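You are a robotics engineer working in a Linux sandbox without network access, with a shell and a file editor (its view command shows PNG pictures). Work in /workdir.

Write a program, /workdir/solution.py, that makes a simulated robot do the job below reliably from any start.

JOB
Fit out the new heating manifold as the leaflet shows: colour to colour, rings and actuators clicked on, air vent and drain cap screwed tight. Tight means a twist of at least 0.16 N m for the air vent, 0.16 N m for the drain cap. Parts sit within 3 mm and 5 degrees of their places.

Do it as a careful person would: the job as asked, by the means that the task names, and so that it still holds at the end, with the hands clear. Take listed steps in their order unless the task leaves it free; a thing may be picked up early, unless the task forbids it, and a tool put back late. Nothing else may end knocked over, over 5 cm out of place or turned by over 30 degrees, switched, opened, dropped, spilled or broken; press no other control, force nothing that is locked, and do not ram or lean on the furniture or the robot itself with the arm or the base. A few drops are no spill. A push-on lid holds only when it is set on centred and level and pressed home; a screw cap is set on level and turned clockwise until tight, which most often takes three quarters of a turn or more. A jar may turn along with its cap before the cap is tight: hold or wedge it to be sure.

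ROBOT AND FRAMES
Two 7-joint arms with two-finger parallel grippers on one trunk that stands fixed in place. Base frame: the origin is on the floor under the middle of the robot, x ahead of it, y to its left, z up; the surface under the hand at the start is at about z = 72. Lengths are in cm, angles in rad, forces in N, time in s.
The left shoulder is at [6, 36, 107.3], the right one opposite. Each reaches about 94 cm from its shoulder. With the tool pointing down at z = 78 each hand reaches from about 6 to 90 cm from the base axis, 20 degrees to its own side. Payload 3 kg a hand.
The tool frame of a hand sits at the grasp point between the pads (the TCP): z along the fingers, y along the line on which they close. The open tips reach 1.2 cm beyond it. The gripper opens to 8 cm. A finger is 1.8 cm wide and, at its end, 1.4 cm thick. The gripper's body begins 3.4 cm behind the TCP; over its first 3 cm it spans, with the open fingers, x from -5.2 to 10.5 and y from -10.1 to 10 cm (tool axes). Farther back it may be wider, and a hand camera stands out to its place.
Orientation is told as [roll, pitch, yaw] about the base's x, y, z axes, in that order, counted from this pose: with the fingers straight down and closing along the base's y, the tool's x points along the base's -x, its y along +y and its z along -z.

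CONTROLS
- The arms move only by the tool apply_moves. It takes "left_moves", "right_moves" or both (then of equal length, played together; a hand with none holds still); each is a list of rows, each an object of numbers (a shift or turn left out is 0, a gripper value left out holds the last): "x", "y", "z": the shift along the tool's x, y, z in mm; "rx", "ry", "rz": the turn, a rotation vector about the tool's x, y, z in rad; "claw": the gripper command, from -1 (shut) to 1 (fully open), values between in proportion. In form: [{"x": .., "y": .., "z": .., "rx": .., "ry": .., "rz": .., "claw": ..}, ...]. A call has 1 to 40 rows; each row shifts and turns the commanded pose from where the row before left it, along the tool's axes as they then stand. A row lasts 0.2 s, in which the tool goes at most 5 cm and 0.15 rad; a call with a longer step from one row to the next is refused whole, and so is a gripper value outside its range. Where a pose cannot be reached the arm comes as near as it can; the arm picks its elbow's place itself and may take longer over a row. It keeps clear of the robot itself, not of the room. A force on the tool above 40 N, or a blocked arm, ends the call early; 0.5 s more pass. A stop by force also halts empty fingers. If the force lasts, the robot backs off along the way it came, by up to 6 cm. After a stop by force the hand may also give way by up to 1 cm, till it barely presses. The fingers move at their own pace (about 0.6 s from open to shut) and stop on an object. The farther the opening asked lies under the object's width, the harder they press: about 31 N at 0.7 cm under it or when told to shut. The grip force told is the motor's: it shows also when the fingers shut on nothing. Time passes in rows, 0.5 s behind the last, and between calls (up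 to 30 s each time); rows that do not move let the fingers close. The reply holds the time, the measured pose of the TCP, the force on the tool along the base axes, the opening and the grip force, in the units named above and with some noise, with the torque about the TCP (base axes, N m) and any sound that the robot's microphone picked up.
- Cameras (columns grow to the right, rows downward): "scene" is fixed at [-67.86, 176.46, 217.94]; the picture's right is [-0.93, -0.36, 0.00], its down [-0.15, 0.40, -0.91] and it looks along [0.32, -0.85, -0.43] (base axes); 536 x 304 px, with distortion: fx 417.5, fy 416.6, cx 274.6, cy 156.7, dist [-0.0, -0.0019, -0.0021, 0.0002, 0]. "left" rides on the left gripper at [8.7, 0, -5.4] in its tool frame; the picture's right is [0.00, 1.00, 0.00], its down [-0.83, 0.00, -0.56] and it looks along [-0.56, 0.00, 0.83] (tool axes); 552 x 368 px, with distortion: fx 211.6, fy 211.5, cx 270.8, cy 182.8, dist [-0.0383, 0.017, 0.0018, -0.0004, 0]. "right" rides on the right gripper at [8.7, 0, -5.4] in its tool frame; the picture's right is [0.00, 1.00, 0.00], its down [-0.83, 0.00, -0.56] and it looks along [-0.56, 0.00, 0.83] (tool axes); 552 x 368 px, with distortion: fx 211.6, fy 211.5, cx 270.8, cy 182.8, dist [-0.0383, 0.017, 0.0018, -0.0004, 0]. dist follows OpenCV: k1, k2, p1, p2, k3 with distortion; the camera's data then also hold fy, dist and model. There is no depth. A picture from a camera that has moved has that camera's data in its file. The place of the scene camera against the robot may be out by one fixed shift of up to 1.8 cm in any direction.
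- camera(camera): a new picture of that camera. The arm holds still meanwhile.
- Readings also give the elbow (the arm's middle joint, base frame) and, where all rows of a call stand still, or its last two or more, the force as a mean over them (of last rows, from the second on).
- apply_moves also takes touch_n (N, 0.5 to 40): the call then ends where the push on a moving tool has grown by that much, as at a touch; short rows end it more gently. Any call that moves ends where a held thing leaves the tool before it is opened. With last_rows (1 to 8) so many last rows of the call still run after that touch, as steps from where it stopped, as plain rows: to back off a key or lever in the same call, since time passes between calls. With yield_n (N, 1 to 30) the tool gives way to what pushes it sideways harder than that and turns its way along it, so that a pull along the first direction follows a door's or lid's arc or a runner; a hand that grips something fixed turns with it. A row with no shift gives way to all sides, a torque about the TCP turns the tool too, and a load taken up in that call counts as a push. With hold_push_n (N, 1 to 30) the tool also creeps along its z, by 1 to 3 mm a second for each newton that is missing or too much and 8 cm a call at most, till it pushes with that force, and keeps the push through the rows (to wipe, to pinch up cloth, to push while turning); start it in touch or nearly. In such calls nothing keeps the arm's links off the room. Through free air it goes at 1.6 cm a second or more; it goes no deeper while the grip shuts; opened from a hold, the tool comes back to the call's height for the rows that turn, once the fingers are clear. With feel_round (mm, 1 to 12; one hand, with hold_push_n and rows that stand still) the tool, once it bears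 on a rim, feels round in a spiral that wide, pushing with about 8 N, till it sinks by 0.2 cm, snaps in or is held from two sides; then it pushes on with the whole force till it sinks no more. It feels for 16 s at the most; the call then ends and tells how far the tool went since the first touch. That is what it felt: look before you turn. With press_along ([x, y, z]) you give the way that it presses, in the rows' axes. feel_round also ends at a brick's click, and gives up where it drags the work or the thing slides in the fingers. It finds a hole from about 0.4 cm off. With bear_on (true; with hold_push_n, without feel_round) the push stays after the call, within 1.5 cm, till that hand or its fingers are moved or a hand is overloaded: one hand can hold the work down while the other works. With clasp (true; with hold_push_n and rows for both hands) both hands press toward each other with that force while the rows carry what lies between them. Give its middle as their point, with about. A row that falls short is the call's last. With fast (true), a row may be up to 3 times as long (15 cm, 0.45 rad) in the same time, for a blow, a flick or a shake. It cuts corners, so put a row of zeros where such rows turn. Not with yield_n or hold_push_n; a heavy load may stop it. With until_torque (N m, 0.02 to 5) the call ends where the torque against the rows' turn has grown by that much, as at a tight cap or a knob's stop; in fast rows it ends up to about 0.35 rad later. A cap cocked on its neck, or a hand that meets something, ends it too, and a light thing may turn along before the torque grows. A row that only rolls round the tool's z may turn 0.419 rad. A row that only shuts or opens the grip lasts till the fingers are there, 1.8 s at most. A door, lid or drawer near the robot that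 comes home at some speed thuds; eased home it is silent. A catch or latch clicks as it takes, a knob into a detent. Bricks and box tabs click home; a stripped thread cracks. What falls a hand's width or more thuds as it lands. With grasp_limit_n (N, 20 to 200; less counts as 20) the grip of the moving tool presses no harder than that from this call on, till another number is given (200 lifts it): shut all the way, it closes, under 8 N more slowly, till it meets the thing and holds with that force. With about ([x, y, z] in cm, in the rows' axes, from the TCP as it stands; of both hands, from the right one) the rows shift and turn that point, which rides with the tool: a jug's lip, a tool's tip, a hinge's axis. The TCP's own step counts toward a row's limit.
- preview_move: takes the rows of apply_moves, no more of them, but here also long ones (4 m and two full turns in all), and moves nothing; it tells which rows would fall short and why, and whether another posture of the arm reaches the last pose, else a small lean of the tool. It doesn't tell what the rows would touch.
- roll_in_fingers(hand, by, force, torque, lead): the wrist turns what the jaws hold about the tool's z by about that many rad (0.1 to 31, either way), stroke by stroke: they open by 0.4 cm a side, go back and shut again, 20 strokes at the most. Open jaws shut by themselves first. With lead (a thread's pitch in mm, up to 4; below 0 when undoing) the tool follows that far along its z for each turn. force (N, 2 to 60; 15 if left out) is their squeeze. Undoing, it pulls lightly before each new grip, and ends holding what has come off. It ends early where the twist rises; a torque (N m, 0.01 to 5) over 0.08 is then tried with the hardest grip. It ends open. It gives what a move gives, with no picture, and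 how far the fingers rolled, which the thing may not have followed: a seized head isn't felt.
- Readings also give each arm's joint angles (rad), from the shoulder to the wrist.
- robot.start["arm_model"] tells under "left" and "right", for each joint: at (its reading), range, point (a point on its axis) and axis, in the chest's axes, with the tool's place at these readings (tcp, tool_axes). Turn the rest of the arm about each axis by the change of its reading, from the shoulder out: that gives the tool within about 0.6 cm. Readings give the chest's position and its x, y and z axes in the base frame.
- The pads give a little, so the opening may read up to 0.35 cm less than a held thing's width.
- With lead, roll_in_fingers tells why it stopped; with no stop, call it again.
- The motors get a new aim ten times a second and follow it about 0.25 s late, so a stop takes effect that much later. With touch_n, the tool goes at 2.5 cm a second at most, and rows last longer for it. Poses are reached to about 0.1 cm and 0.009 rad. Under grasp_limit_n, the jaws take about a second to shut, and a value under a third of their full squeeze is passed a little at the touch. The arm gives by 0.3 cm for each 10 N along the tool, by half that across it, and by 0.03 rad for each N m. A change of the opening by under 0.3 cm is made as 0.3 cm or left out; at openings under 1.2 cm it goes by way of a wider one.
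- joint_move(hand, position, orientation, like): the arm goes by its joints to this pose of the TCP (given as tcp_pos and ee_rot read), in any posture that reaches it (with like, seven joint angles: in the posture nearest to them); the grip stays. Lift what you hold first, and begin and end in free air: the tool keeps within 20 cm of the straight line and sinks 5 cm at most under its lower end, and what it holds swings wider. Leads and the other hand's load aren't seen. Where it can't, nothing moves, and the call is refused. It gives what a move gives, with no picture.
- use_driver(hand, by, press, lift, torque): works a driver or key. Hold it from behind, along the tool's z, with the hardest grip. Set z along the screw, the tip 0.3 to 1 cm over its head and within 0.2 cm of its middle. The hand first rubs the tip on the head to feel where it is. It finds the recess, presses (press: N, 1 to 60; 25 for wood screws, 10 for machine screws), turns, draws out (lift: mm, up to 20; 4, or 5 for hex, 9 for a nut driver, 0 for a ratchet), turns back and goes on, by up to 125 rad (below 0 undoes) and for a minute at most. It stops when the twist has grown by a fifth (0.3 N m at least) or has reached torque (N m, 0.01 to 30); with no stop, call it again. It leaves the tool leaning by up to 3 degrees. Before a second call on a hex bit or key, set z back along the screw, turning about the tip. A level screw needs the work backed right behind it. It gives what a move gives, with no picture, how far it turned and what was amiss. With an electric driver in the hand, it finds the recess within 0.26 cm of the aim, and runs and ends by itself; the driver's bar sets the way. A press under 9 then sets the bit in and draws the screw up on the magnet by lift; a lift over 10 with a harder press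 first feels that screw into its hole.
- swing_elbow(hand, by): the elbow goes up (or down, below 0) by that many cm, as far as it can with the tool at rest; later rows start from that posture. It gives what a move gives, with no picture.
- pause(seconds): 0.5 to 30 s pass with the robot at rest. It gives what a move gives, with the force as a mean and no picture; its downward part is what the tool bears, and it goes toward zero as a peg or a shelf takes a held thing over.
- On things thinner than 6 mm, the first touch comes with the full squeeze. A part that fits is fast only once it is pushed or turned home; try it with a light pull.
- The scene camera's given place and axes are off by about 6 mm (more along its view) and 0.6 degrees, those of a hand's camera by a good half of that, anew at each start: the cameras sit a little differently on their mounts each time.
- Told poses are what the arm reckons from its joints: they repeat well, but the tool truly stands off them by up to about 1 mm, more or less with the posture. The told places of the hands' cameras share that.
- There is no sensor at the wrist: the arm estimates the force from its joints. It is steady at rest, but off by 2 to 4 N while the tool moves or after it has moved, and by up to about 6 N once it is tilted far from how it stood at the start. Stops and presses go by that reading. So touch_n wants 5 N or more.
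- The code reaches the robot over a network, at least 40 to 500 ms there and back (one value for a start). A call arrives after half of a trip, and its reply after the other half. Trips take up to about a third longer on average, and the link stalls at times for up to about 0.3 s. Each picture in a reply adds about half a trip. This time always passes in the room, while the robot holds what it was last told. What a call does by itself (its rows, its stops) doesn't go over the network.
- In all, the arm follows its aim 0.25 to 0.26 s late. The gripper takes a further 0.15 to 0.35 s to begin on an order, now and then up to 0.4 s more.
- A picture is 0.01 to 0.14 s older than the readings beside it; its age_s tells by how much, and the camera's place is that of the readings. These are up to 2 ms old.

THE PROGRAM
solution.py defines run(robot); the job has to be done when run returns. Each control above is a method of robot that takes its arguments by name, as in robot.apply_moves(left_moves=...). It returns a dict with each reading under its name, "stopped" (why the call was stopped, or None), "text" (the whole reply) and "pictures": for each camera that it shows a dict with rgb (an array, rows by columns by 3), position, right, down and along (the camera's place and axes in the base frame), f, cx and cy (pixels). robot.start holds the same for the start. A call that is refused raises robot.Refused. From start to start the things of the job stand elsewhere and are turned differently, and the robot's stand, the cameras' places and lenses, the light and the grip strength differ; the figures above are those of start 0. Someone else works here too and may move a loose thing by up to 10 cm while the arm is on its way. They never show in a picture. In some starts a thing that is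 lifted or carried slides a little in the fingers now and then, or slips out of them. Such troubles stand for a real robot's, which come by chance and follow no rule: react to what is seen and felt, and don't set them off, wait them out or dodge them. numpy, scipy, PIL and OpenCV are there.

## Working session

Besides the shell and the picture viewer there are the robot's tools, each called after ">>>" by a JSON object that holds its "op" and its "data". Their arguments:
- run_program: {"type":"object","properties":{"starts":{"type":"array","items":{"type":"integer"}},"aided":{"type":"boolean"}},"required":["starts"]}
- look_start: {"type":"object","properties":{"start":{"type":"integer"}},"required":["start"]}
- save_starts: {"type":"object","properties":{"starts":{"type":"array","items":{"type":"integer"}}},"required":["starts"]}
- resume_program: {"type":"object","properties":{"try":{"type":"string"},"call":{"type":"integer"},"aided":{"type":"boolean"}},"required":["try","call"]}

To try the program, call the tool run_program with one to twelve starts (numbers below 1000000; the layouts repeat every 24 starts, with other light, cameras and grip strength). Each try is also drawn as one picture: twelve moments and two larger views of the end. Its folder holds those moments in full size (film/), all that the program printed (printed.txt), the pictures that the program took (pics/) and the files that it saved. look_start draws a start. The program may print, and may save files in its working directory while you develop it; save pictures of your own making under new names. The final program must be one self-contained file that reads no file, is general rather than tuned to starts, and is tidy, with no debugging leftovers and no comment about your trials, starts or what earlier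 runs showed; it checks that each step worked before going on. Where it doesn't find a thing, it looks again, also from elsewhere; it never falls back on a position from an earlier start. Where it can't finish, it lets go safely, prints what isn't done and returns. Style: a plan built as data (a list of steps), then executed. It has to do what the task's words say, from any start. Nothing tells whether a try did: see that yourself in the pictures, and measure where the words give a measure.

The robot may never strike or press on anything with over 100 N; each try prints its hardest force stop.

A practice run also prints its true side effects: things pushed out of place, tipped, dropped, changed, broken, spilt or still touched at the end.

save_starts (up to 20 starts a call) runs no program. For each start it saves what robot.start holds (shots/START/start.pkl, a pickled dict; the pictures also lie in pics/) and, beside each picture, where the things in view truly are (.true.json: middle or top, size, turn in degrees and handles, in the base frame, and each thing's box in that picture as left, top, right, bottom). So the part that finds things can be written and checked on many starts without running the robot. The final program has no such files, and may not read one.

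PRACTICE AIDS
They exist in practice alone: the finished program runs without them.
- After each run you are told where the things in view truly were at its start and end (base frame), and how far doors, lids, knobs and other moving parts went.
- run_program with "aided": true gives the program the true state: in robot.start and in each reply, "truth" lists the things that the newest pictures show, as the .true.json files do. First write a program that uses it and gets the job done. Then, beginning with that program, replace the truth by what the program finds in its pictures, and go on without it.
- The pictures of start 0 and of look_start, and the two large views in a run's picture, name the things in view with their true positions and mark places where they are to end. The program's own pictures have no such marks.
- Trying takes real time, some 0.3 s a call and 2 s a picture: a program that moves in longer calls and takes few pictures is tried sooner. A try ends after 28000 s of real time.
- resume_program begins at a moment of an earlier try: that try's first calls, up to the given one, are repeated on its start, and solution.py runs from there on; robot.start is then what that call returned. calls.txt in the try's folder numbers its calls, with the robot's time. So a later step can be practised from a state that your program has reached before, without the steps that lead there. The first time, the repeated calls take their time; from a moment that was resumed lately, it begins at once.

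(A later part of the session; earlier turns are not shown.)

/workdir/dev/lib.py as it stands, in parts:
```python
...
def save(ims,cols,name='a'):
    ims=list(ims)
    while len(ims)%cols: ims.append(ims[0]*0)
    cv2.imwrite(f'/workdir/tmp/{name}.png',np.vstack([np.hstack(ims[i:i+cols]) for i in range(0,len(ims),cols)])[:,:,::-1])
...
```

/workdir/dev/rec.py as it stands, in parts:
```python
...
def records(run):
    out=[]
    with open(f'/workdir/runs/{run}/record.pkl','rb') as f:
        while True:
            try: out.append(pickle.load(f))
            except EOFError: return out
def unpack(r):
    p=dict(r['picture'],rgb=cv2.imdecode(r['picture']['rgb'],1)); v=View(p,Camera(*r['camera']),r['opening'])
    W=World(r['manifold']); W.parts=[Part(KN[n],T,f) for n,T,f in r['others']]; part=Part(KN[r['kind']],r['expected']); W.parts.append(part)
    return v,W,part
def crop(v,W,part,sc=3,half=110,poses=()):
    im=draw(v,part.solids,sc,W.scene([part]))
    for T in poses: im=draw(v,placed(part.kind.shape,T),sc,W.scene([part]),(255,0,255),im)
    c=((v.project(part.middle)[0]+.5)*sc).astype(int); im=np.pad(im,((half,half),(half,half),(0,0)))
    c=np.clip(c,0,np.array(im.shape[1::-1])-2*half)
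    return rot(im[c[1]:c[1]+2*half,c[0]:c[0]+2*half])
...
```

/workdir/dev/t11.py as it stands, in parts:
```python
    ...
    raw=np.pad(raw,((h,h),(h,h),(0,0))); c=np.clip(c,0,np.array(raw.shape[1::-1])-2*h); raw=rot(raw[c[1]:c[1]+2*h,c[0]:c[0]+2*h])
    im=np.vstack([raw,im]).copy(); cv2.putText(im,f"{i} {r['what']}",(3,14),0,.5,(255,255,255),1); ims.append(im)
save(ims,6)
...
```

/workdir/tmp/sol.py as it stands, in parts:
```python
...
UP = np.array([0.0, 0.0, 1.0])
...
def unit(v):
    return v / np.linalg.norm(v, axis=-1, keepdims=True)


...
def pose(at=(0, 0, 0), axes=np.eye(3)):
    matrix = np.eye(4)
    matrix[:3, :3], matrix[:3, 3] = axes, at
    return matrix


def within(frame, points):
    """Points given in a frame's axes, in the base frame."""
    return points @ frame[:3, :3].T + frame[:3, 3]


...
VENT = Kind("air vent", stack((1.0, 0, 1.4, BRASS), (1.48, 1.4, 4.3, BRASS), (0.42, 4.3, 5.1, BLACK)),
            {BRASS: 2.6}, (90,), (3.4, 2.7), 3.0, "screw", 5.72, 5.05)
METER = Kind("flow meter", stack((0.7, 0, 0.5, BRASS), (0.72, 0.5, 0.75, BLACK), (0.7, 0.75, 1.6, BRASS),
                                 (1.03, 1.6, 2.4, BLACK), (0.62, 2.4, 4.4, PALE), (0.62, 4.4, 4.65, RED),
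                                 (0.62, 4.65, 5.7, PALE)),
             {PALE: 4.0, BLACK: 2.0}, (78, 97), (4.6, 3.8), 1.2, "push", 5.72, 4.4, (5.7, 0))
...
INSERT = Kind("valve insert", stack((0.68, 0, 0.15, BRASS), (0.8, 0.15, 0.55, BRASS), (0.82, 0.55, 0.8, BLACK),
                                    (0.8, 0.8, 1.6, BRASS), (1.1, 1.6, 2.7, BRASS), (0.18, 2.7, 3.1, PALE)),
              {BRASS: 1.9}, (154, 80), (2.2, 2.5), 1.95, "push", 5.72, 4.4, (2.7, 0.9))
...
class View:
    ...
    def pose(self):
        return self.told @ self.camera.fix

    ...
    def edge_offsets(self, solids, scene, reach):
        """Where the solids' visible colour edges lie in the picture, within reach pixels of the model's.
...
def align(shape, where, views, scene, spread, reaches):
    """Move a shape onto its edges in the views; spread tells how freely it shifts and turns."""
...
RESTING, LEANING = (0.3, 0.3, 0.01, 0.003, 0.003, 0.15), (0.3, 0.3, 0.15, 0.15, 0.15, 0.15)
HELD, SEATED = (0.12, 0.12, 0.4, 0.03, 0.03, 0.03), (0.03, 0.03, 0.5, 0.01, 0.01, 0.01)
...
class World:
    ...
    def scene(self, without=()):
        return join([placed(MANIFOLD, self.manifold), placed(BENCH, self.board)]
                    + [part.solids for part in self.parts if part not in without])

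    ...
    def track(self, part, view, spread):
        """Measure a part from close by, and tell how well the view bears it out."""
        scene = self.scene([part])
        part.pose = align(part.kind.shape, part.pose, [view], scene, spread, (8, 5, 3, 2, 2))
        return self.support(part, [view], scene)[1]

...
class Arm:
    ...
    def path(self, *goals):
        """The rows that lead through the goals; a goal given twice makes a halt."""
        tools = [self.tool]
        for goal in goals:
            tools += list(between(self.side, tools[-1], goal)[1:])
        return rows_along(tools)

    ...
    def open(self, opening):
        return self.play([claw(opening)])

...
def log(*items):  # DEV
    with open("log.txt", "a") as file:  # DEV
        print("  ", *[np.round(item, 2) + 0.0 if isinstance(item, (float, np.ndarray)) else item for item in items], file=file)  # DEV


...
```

View /workdir/tmp/a.png

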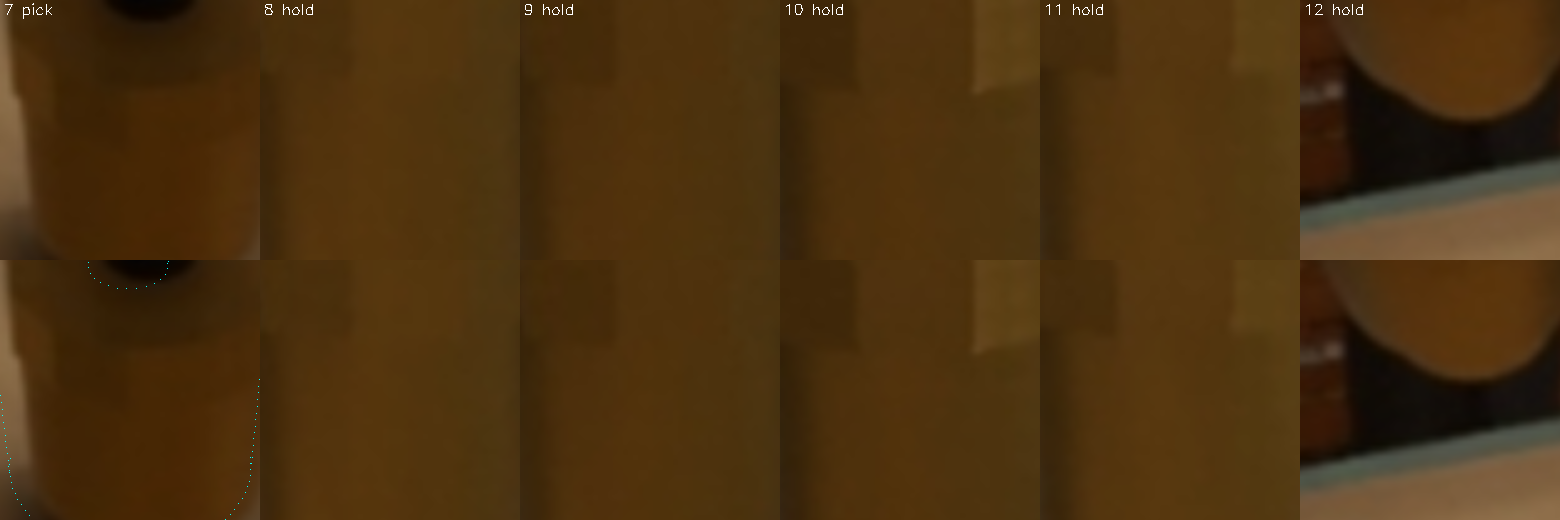

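```bash
cd /workdir/dev; export OMP_NUM_THREADS=1; cat > t23.py <<'EOF'
from rec import *
run=sys.argv[1]; R=records(run); ims=[]
for i in map(int,sys.argv[2:]):
    r=R[i]; v,W,p=unpack(r)
    im=crop(v,W,p,2,200).copy(); cv2.putText(im,f"{i} {r['what']}",(3,14),0,.5,(255,255,255),1); ims.append(np.clip(im*1.4,0,255).astype('u1'))
    print(i,r['what'],r['tool'][:3,3].round(2),r['tool'][:3,2].round(2),'foot',r['expected'][:3,3].round(2),r['expected'][:3,2].round(2),'open',r['opening'])
save(ims,3)
EOF
python3 t23.py 024_start42 7 8 9 10 11 12
```

```text
7 pick [ 67.14 -16.66  80.86] [ 0.15  0.2  -0.97] foot [ 67.32 -16.48  72.89] [0. 0. 1.] open 4.11
8 hold [ 82.67 -14.06  83.81] [ 0.06  0.25 -0.97] foot [ 82.69 -13.94  79.93] [0. 0. 1.] open 2.99
9 hold [ 82.78 -13.88  83.74] [ 0.07  0.26 -0.96] foot [ 82.71 -13.92  79.99] [0. 0. 1.] open 2.99
10 hold [ 82.6  -13.59  83.6 ] [ 0.07  0.27 -0.96] foot [ 82.48 -13.71  79.86] [ 0.01 -0.    1.  ] open 2.92
11 hold [ 82.87 -13.28  84.21] [ 0.08  0.27 -0.96] foot [ 82.78 -13.54  80.38] [-0.    0.01  1.  ] open 2.92
12 hold [ 65.09 -30.89  78.74] [-0.29  0.14 -0.95] foot [ 65.31 -31.02  74.86] [ 0. -0.  1.] open 2.96
```

View /workdir/tmp/a.png

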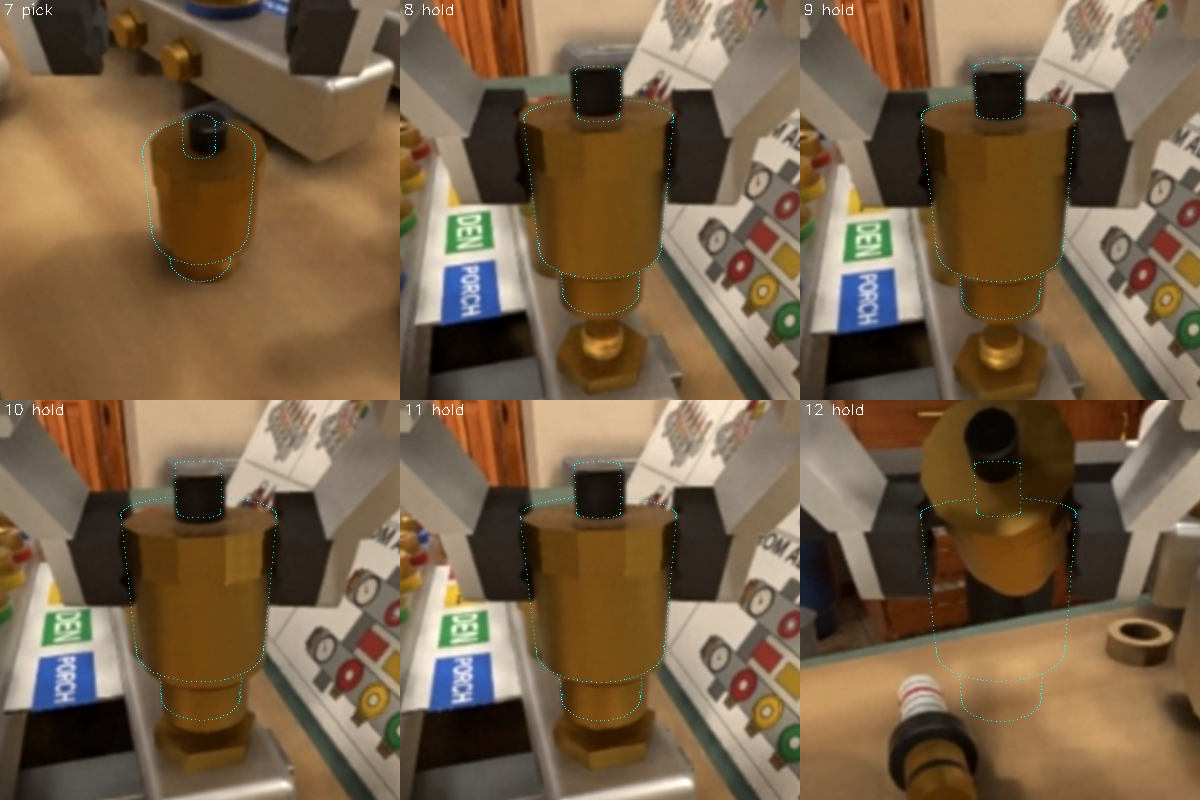

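```bash
cd /workdir; grep -v '^     new' runs/024_start42/log.txt | cut -c1-130 | sed 's/ q \[.*//' | grep -A14 'hold 0.53'; echo; grep -v '^     new' runs/024_start38/log.txt | cut -c1-130 | sed 's/ q \[.*//' | awk '/>> air vent/{p=1} />> flow/{exit} p' | head -90
```

```text
   hold 0.53 shift [-0.1  -0.18  0.14] tilt [0.01 0.02]
   outline 0.71 [-0.04  0.04  0.  ]
   touch 5.91 [-0.01 -0.06] F [ 0.4  0.6 -1. ] 
   touch 5.72 [-0.02 -0.09] F [0.5 0.7 0.6] 
   hold 0.55 shift [-0.04 -0.1   0.01] tilt [0.01 0.  ]
   outline 0.71 [-0.02 -0.02  0.  ]
   touch 5.79 [-0.03 -0.08] F [-2.  -2.5  0.2] 
   touch 5.79 [-0.03 -0.08] F [-0.9 -2.1  0.1] 
   hold 0.48 shift [-0.01 -0.1  -0.1 ] tilt [0.   0.01]
   outline 0.36 [-0.22  1.36  0.  ]
   hold 0.56 shift [ 0.   -0.07 -0.04] tilt [0.01 0.03]
   outline 0.35 [0.04 0.95 0.  ]
   !! air vent something stands over its seat [ 82.94 -13.4   83.72] calls 174
   short [ 69.54 -29.31  78.78] [ 70.06 -28.74  83.49] [-0.21  0.58  0.31  2.06  0.12  0.23 -0.72]
   short [ 69.44 -29.21  78.78] [ 70.25 -29.01  84.26] [-0.35  0.6   0.44  2.02  0.07  0.35 -0.97]

   >> air vent right [ 78.28 -29.69  75.46] fit [ 82.67 -13.77  77.96] 1.45 lean 15.0 15.0 calls 126
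   pick 0.83 0.58 shift [0.15 0.24 0.  ] tilt [0. 0. 0.]
   grip 3.01 of 3.0 off [-0.03 -0.01  0.04] F [ 1.6 -3.2  1.5]
   hold 0.57 shift [-0.14 -0.15  0.13] tilt [0.01 0.01]
   outline 0.7 [0.04 0.11 0.  ]
   touch 5.92 [-0.05 -0.02] F [ 1.2 -0.6  0.7] 
   touch 5.72 [ 0.01 -0.05] F [ 4.8 -0.1 -2.7] 
   hold 0.56 shift [-0.03 -0.15  0.04] tilt [0.01 0.  ]
   outline 0.69 [ 0.   -0.01  0.01]
   touch 5.76 [-0.02 -0.17] F [-0.8 -1.4  0.6] 
   touch 5.76 [-0.01 -0.17] F [-1.4 -1.1  3.4] 
   hold 0.56 shift [-0.08 -0.13 -0.01] tilt [0.01 0.01]
   outline 0.71 [-0.02  0.    0.  ]
   touch 6.12 [-0.01 -0.03] F [1.4 1.  2.4] 
   touch 6.12 [ 0.   -0.03] F [1.2 1.2 2.7] 
   felt 5.76 [-0.06 -0.27] stopped in row 8 (right hand): it sank and bears again, or is held from two sides; the commanded pose i
   !! air vent it found no way into its seat [ 82.79 -13.66  82.41] calls 160
   hold 0.74 shift [ 0.   -0.05 -0.07] tilt [0.01 0.01]
   down [ 0.05 -0.11  0.15]  F [-2.8 -0.4  3.6]
   outline 0.75 [ 0.03 -0.29  0.01]
   survey [78.74 -0.44 72.93] missing []
   >> air vent right [ 76.6  -29.39  75.46] fit [ 82.64 -13.97  77.98] 1.45 lean 15.0 15.0 calls 195
   pick 0.85 0.67 shift [0.07 0.13 0.  ] tilt [0. 0. 0.]
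   grip 2.99 of 3.0 off [ 0.   -0.03  0.03] F [0.4 0.8 2.3]
   hold 0.54 shift [-0.13 -0.11  0.17] tilt [0.01 0.01]
   outline 0.7 [-0.08  0.22  0.  ]
   hold 0.55 shift [-0.06 -0.08 -0.04] tilt [0. 0.]
   outline 0.72 [-0.01 -0.06  0.  ]
   touch 5.95 [ 0.   -0.07] F [-0.8 -0.4  1.2] 
   touch 5.93 [-0.01 -0.05] F [-0.9 -0.4  2. ] 
   hold 0.54 shift [ 0.02 -0.08  0.05] tilt [0. 0.]
   outline 0.71 [0.04 0.04 0.  ]
   touch 6.12 [0.01 0.04] F [0.9 0.1 1.7] 
   touch 6.12 [0.01 0.03] F [1.1 0.1 1.6] 
   hold 0.56 shift [-0.03 -0.04 -0.01] tilt [0. 0.]
   outline 0.72 [-0.01 -0.02  0.  ]
   touch 6.07 [ 0.11 -0.02] F [0.  0.  1.3] 
   touch 6.07 [ 0.1  -0.02] F [0.1 0.1 1.2] 
   felt 5.74 [-0.11 -0.28] stopped in row 8 (right hand): it sank and bears again, or is held from two sides; the commanded pose i
   !! air vent it found no way into its seat [ 82.63 -13.9   82.4 ] calls 231
   hold 0.72 shift [ 0.01  0.01 -0.03] tilt [0.01 0.01]
   down [-0.07  0.05  0.21] , as far along as the tool got F [ 1.1 -0.3  0.9]
   outline 0.74 [ 0.01 -0.19  0.  ]
   survey [78.7  -0.46 72.94] missing []
   >> air vent right [ 76.58 -29.25  75.46] fit [ 82.54 -14.    77.99] 1.43 lean 7.5 7.5 calls 266
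   pick 0.87 0.71 shift [0.04 0.19 0.  ] tilt [0. 0. 0.]
   grip 2.99 of 3.0 off [-0.03  0.03 -0.02] F [1.4 0.2 2. ]
   hold 0.55 shift [-0.08 -0.09  0.14] tilt [0.   0.02]
   outline 0.69 [-0.05  0.17  0.  ]
   touch 5.66 [-0.04 -0.02] F [ 4.  -0.2 -1.4] 
   stroke 0 -0.07 T 0.12 open 0.12 twist 0.0 F [10.6 -5.8 -2. ] [ 1.6 -0.8 -0.3] False 
   stroke 1 -0.26 T 0.1 open 0.08 twist 0.02 F [ 4.2 -5.9  1.3] [1.1 0.  1.3] False 
   stroke 2 -0.24 T 0.17 open 0.1 twist 0.07 F [ 1.6 -3.9  0.7] [-0.2 -2.1 -0.8] False 
   stroke 3 -0.23 T 0.25 open 0.12 twist 0.13 F [ 2.4 -5.7 -0.8] [ 0.8  0.3 -0.6] False 
   stroke 4 -0.33 T -0.13 open -0.06 twist -0.07 F [-2.9 -8.5  1.8] [ 0.7 -0.8  0.1] False 
   stroke 5 -0.43 T 0.0 open -0.01 twist 0.01 F [ 3.5 -5.4 -0.9] [ 1.6 -1.9 -0.8] False 
   stroke 6 -0.42 T 0.17 open 0.15 twist 0.02 F [ 4.1 -5.5  0.3] [ 2.3 -0.8  0.3] False 
   stroke 7 -0.51 T -0.09 open -0.07 twist -0.02 F [ 2.2 -4.3  1.2] [ 0.8 -0.7  0.8] False 
   stroke 8 -0.55 T 0.12 open 0.07 twist 0.05 F [ 2.3 -4.7  0.3] [0.7 0.2 0. ] False 
   stroke 9 -0.55 T 0.27 open -0.01 twist 0.28 F [ 3.8 -6.4  3.7] [ 1.8 -0.8  1.4] False 
   stroke 10 -0.48 T 0.49 open 0.2 twist 0.29 F [ -1.4 -10.4   3.3] [ 1.4 -3.5  0.4] False 
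   stroke 11 -0.66 T 0.01 open 0.18 twist -0.17 F [ 1.8  1.2 -0.7] [ 1.   1.  -1.2] True 
   outline 0.74 [ 0.1  -0.18  0.  ]
   seated 0.64 proud 0.1
```

```bash
cd /workdir; cat > dev/t24.py <<'EOF'
import glob,re,collections,sys
st=collections.defaultdict(list)
for f in sorted(glob.glob('/workdir/runs/%s*/log.txt'%sys.argv[1])):
    cur=None
    for l in open(f):
        l=l.strip()
        if l.startswith('>>'):
            kind=l.split()[2]; cur=dict(f=f[14:26],kind=kind,t=[],h=[],felt=0,s=[],n=0); st[kind].append(cur)
        elif cur is not None:
            if l.startswith('touch'): cur['t'].append(l[6:l.find(' F')])
            if l.startswith('hold'): cur['h'].append(l[5:l.find(' q ')])
            if l.startswith('seated'): cur['s'].append(l.split()[-1])
            if l.startswith('stroke'): cur['n']+=1
            if l.startswith('felt'): cur['felt']+=1
for k,v in st.items():
    v=[c for c in v if c['t']]
    print(k,len(v),'multi',sum(len(c['t'])>1 for c in v),'three+',sum(len(c['t'])>2 for c in v),'felt',sum(c['felt']>0 for c in v))
for c in st[sys.argv[2]]:
    if c['t']: print(c['f'],c['t'][:2],c['h'][0],c['s'],c['n'])
EOF
python3 dev/t24.py 024 vent
```

```text
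cap 12 multi 0 three+ 0 felt 0
vent 14 multi 8 three+ 6 felt 3
meter 44 multi 0 three+ 0 felt 0
ring 44 multi 0 three+ 0 felt 0
insert 44 multi 4 three+ 2 felt 0
actuator 36 multi 0 three+ 0 felt 0
thermometer 17 multi 0 three+ 0 felt 0
024_start36/ ['5.78 [0.   0.04]', '5.78 [0.   0.04]'] 0.31 shift [-0.03 -0.11  0.2 ] tilt [ 0.   -0.04] ['0.1'] 11
024_start37/ ['5.63 [-0.06  0.03]'] 0.56 shift [-0.13 -0.2   0.04] tilt [0.01 0.02] ['0.05'] 11
024_start38/ ['5.92 [-0.05 -0.02]', '5.72 [ 0.01 -0.05]'] 0.57 shift [-0.14 -0.15  0.13] tilt [0.01 0.01] [] 0
024_start38/ ['5.95 [ 0.   -0.07]', '5.93 [-0.01 -0.05]'] 0.54 shift [-0.13 -0.11  0.17] tilt [0.01 0.01] [] 0
024_start38/ ['5.66 [-0.04 -0.02]'] 0.55 shift [-0.08 -0.09  0.14] tilt [0.   0.02] ['0.1'] 12
024_start39/ ['5.83 [-0.01 -0.02]', '5.74 [-0.04 -0.06]'] 0.66 shift [-0.09 -0.19  0.13] tilt [0.   0.02] ['0.09'] 15
024_start40/ ['5.67 [0.02 0.02]'] 0.5 shift [-0.03 -0.06  0.15] tilt [-0.01  0.01] ['0.08'] 11
024_start41/ ['5.79 [ 0.   -0.06]', '5.62 [-0.03 -0.05]'] 0.66 shift [-0.12 -0.18  0.02] tilt [-0.01  0.02] ['0.06'] 11
024_start42/ ['5.91 [-0.01 -0.06]', '5.72 [-0.02 -0.09]'] 0.53 shift [-0.1  -0.18  0.14] tilt [0.01 0.02] [] 0
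024_start43/ ['5.64 [-0.03 -0.01]'] 0.42 shift [ 0.01 -0.07  0.1 ] tilt [-0.01  0.01] ['0.06'] 12
024_start48/ ['5.7 [-0.03 -0.03]'] 0.46 shift [-0.02 -0.08  0.11] tilt [0.   0.01] ['0.08'] 11
024_start49/ ['5.71 [-0.04 -0.04]'] 0.57 shift [-0.15 -0.15  0.11] tilt [0.   0.01] ['0.11'] 12
024_start54/ ['5.88 [ 0.04 -0.01]', '5.66 [0.   0.01]'] 0.63 shift [-0.16 -0.24  0.09] tilt [-0.02  0.02] ['0.05'] 11
024_start57/ ['5.92 [ 0.   -0.05]', '5.81 [-0.01  0.  ]'] 0.62 shift [-0.1  -0.16  0.17] tilt [0.   0.01] ['0.08'] 13
```

```bash
cd /workdir/dev; export OMP_NUM_THREADS=1; cat > t25.py <<'EOF'
# first hold after each grip: mean shift in the tool frame per kind
from rec import *
import collections
def holds(pattern='024*'):
    out=collections.defaultdict(list)
    for d in sorted(glob.glob('/workdir/runs/'+pattern)):
        R=records(os.path.basename(d))
        for a,b in zip(R,R[1:]):
            if a['what']=='pick' and b['what']=='hold': b['run']=os.path.basename(d); b['pick']=a; out[b['kind'].split()[-1]].append(b)
    return out
def stats(rs,name=''):
    rows=[]
    for r in rs:
        v,W,p=unpack(r); e=p.pose; share=W.track(p,v,HELD)
        h=unit((e[:3,3]-v.eye)*(1,1,0)); s=np.cross(UP,h); d=p.pose[:3,3]-e[:3,3]; t=p.pose[:3,2]-e[:3,2]
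        rows.append((d@h,d@s,d[2],t@h,t@s))
    rows=np.array(rows); print(name,len(rows),'foot away,side,up,tilt away,side: median',np.median(rows,0).round(3),'mad',(1.48*np.median(abs(rows-np.median(rows,0)),0)).round(3),'max',abs(rows).max(0).round(2)); return rows
if __name__=='__main__':
    H=holds()
    for k,rs in H.items():
        stats([r for r in rs if r['expected'][2,2]>0.95 and r['expected'][2,3]>78],k+' seat')
        rs=[r for r in rs if r['expected'][2,2]>0.95 and r['expected'][2,3]<78]
        if rs: stats(rs,k+' down')
EOF
python3 t25.py
```

```text
cap seat 12 foot away,side,up,tilt away,side: median [ 0.009  0.033 -0.01  -0.002 -0.001] mad [0.011 0.021 0.033 0.003 0.001] max [0.04 0.08 0.09 0.01 0.  ]
vent seat 14 foot away,side,up,tilt away,side: median [-0.174  0.045  0.124  0.011  0.002] mad [0.085 0.031 0.037 0.006 0.008] max [0.28 0.12 0.2  0.04 0.02]
vent down 8 foot away,side,up,tilt away,side: median [-0.078  0.037  0.044 -0.004 -0.004] mad [0.124 0.008 0.074 0.01  0.006] max [0.17 0.11 0.2  0.01 0.01]
meter seat 44 foot away,side,up,tilt away,side: median [ 0.253  0.001 -0.074 -0.033  0.004] mad [0.062 0.05  0.034 0.009 0.007] max [0.38 0.1  0.47 0.05 0.02]
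ring seat 44 foot away,side,up,tilt away,side: median [-0.003  0.028  0.029  0.     0.001] mad [0.02  0.027 0.048 0.005 0.004] max [0.05 0.08 0.14 0.02 0.01]
ring down 17 foot away,side,up,tilt away,side: median [-0.005  0.029  0.017 -0.002 -0.002] mad [0.027 0.029 0.062 0.005 0.004] max [0.08 0.09 0.19 0.02 0.01]
insert seat 44 foot away,side,up,tilt away,side: median [ 0.098  0.021 -0.072  0.008  0.004] mad [0.048 0.044 0.09  0.007 0.009] max [0.17 0.08 0.32 0.02 0.03]
insert down 6 foot away,side,up,tilt away,side: median [ 0.178  0.016 -0.127 -0.     0.001] mad [0.194 0.038 0.142 0.012 0.007] max [0.42 0.07 0.39 0.02 0.02]
actuator seat 36 foot away,side,up,tilt away,side: median [ 0.049  0.022  0.012 -0.013 -0.   ] mad [0.055 0.039 0.069 0.011 0.008] max [0.29 0.11 0.46 0.07 0.02]
actuator down 4 foot away,side,up,tilt away,side: median [-0.114  0.032  0.113  0.014 -0.003] mad [0.073 0.03  0.117 0.006 0.003] max [0.24 0.06 0.21 0.05 0.  ]
thermometer seat 17 foot away,side,up,tilt away,side: median [-0.017  0.011  0.059 -0.007  0.004] mad [0.052 0.026 0.083 0.008 0.006] max [0.08 0.14 0.16 0.05 0.03]
thermometer down 1 foot away,side,up,tilt away,side: median [-0.055  0.027  0.266  0.007  0.002] mad [0. 0. 0. 0. 0.] max [0.05 0.03 0.27 0.01 0.  ]
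```

```bash
cd /workdir/dev; export OMP_NUM_THREADS=1; cat > t26.py <<'EOF'
# mean edge offset (cm, outward positive) per model feature at the expected hold
from t25 import *
def features(rs,kind,pick=False):
    acc=collections.defaultdict(list)
    for r in rs:
        v,W,p=unpack(r['pick'] if pick else r); p.kind=kind
        if pick:
            if p.tilt>.1: continue
            W.track(p,v,RESTING)
        else: p.pose=align(kind.shape,p.pose,[v],W.scene([p]),(.004,.004,.004,.001,.001,.001),(5,3))
        f=v.edge_offsets(p.solids,W.scene([p]),5); L=within(np.linalg.inv(p.pose),f[:,:3]); eye=within(np.linalg.inv(p.pose),v.eye)
        per=collections.defaultdict(list)
        for l,row in zip(L,f):
            if row[7]<0.15: continue
            rad=round(math.hypot(l[0],l[1]),2); n=row[3:6]@p.pose[:3,:3]; ends={round(z,2) for s in kind.shape for z in (s['at'][2]-s['half'][2],s['at'][2]+s['half'][2])}
            radial=unit(l*(1,1,0)); c=radial@unit(eye*(1,1,0))
            if round(l[2],2) in ends and abs(l[2]-round(l[2],2))<1e-6:
                if abs(c)>0.7: per[('rim',round(l[2],2),rad,'near' if c>0 else 'far')].append(row[6]/n[2])
            else: per[('side',round(l[2]*2)/2,rad,'')].append((row[6]/(n@radial),np.cross(radial,eye)[2]>0))
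        for k,x in per.items():
            if k[0]=='side':
                x=np.array(x); a,b=x[x[:,1]>0,0],x[x[:,1]==0,0]
                if len(a) and len(b): acc[k].append((np.median(a)+np.median(b))/2)
            else: acc[k].append(np.median(x))
    for k in sorted(acc):
        x=np.array(acc[k])
        if len(x)>2: print('  ',k[0],float(k[1]),float(k[2]),k[3],len(x),'%.3f +- %.3f'%(np.median(x),1.48*np.median(abs(x-np.median(x)))))
if __name__=='__main__':
    H=holds()
    for k,kind in (('vent',VENT),('meter',METER),('insert',INSERT)):
        rs=[r for r in H[k] if r['expected'][2,2]>0.95]
        print(k,'hold'); features(rs,kind); print(k,'pick'); features(rs,kind,True)
EOF
python3 t26.py
```

```text
vent hold
   rim 0.0 1.0 near 19 -0.160 +- 0.060
   rim 1.4 1.48 near 18 -0.074 +- 0.044
   rim 4.3 0.42 near 17 0.091 +- 0.051
   rim 4.3 1.48 far 17 0.119 +- 0.096
   rim 4.3 1.48 near 9 0.037 +- 0.178
   rim 5.1 0.42 far 14 0.114 +- 0.089
   rim 5.1 0.42 near 13 0.115 +- 0.076
   side 0.0 1.0  10 0.084 +- 0.013
   side 0.5 1.0  10 0.088 +- 0.009
   side 1.0 1.0  4 0.096 +- 0.000
   side 1.5 1.48  7 -0.026 +- 0.012
   side 2.0 1.48  6 -0.029 +- 0.010
   side 2.5 1.48  6 -0.030 +- 0.015
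   side 4.5 0.42  19 0.067 +- 0.011
   side 5.0 0.42  22 0.068 +- 0.008
vent pick
   rim -0.0 1.0 near 14 -0.292 +- 0.042
   rim 1.4 1.48 near 14 -0.165 +- 0.056
   rim 4.3 0.42 near 14 0.023 +- 0.021
   rim 4.3 1.48 far 14 0.048 +- 0.017
   rim 5.1 0.42 far 14 0.069 +- 0.063
   side 0.0 1.0  10 0.106 +- 0.020
   side 1.5 1.48  14 -0.034 +- 0.014
   side 2.0 1.48  14 -0.028 +- 0.008
   side 2.5 1.48  14 -0.030 +- 0.006
   side 3.0 1.48  14 -0.029 +- 0.012
   side 3.5 1.48  14 0.065 +- 0.027
   side 4.0 1.48  13 0.068 +- 0.014
   side 4.5 0.42  14 0.059 +- 0.007
   side 5.0 0.42  14 0.063 +- 0.011
meter hold
   rim 0.0 0.7 far 3 0.008 +- 0.076
   rim 0.0 0.7 near 7 0.159 +- 0.054
   rim 0.5 0.7 near 44 0.099 +- 0.040
   rim 0.5 0.72 near 44 0.112 +- 0.048
   rim 0.75 0.7 far 12 0.079 +- 0.076
   rim 0.75 0.7 near 44 0.074 +- 0.052
   rim 0.75 0.72 near 44 0.092 +- 0.051
   rim 1.6 1.03 far 26 -0.019 +- 0.064
   rim 1.6 1.03 near 44 0.082 +- 0.056
   rim 2.4 0.62 near 44 0.006 +- 0.051
   rim 2.4 1.03 far 31 -0.005 +- 0.054
   rim 4.4 0.62 far 12 -0.082 +- 0.040
   rim 4.4 0.62 near 44 -0.051 +- 0.046
   rim 4.65 0.62 near 44 -0.073 +- 0.038
   rim 5.7 0.62 far 5 -0.020 +- 0.220
   side 0.0 0.7  35 -0.083 +- 0.042
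   side 0.5 0.7  5 -0.034 +- 0.036
   side 0.5 0.72  32 -0.033 +- 0.017
   side 1.0 0.7  34 -0.018 +- 0.016
   side 1.5 1.03  39 -0.018 +- 0.024
   side 2.0 1.03  39 -0.010 +- 0.023
   side 2.5 0.62  41 0.033 +- 0.009
   side 2.5 1.03  39 -0.012 +- 0.021
   side 3.0 0.62  6 -0.030 +- 0.088
meter pick
   rim 0.0 0.7 near 27 0.300 +- 0.082
   rim 0.5 0.7 near 26 0.067 +- 0.087
   rim 0.5 0.72 near 36 0.134 +- 0.305
   rim 0.75 0.7 near 42 0.126 +- 0.112
   rim 0.75 0.72 near 42 0.150 +- 0.109
   rim 1.6 1.03 far 28 0.101 +- 0.206
   rim 1.6 1.03 near 42 0.145 +- 0.028
   rim 2.4 0.62 near 43 0.042 +- 0.036
   rim 2.4 1.03 far 35 0.011 +- 0.034
   rim 4.4 0.62 near 43 -0.015 +- 0.015
   rim 4.65 0.62 near 43 -0.040 +- 0.021
   rim 5.7 0.62 far 27 -0.015 +- 0.023
   side 0.0 0.7  20 -0.115 +- 0.081
   side 1.0 0.7  17 -0.014 +- 0.076
   side 1.5 1.03  42 -0.028 +- 0.015
   side 2.0 1.03  42 -0.020 +- 0.011
   side 2.5 0.62  43 0.044 +- 0.011
   side 2.5 1.03  42 -0.021 +- 0.017
   side 3.0 0.62  42 0.027 +- 0.013
   side 3.5 0.62  41 0.012 +- 0.017
   side 4.0 0.62  39 0.004 +- 0.014
   side 4.5 0.62  36 0.016 +- 0.034
   side 5.0 0.62  32 0.025 +- 0.009
   side 5.5 0.62  28 0.011 +- 0.018
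insert hold
   rim 0.0 0.68 near 7 0.113 +- 0.123
   rim 0.15 0.8 far 4 0.023 +- 0.051
   rim 0.15 0.8 near 5 0.121 +- 0.009
   rim 0.55 0.8 near 48 0.037 +- 0.075
   rim 0.55 0.82 far 4 -0.056 +- 0.075
   rim 0.55 0.82 near 48 0.050 +- 0.071
   rim 0.8 0.8 near 48 0.019 +- 0.077
   rim 0.8 0.82 near 48 0.033 +- 0.081
   rim 1.6 1.1 near 43 0.040 +- 0.119
   rim 2.7 0.18 far 5 -0.202 +- 0.052
   rim 2.7 0.18 near 50 -0.036 +- 0.107
   rim 2.7 1.1 far 50 -0.114 +- 0.067
   rim 2.7 1.1 near 6 -0.107 +- 0.071
   rim 3.1 0.18 far 43 0.048 +- 0.072
   side 0.0 0.8  39 -0.083 +- 0.046
   side 0.5 0.8  7 -0.043 +- 0.030
   side 0.5 0.82  9 -0.039 +- 0.016
   side 1.0 0.8  8 -0.014 +- 0.009
   side 1.5 0.8  5 -0.020 +- 0.008
   side 3.0 0.18  44 -0.001 +- 0.016
insert pick
   rim 0.15 0.8 near 38 0.133 +- 0.481
   rim 0.55 0.8 near 35 -0.309 +- 0.400
   rim 0.55 0.82 near 46 -0.289 +- 0.215
   rim 0.8 0.8 near 48 0.028 +- 0.060
   rim 0.8 0.82 near 48 0.061 +- 0.062
   rim 1.6 1.1 far 14 0.461 +- 0.091
   rim 1.6 1.1 near 47 -0.002 +- 0.109
   rim 2.7 0.18 near 48 0.502 +- 0.062
   rim 2.7 1.1 far 48 -0.096 +- 0.027
   rim 3.1 0.18 far 48 0.058 +- 0.029
   side 1.0 0.8  4 -0.038 +- 0.017
   side 1.5 1.1  48 -0.012 +- 0.045
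   side 2.0 1.1  48 -0.021 +- 0.032
   side 2.5 1.1  48 -0.023 +- 0.028
   side 3.0 0.18  48 -0.046 +- 0.037
```

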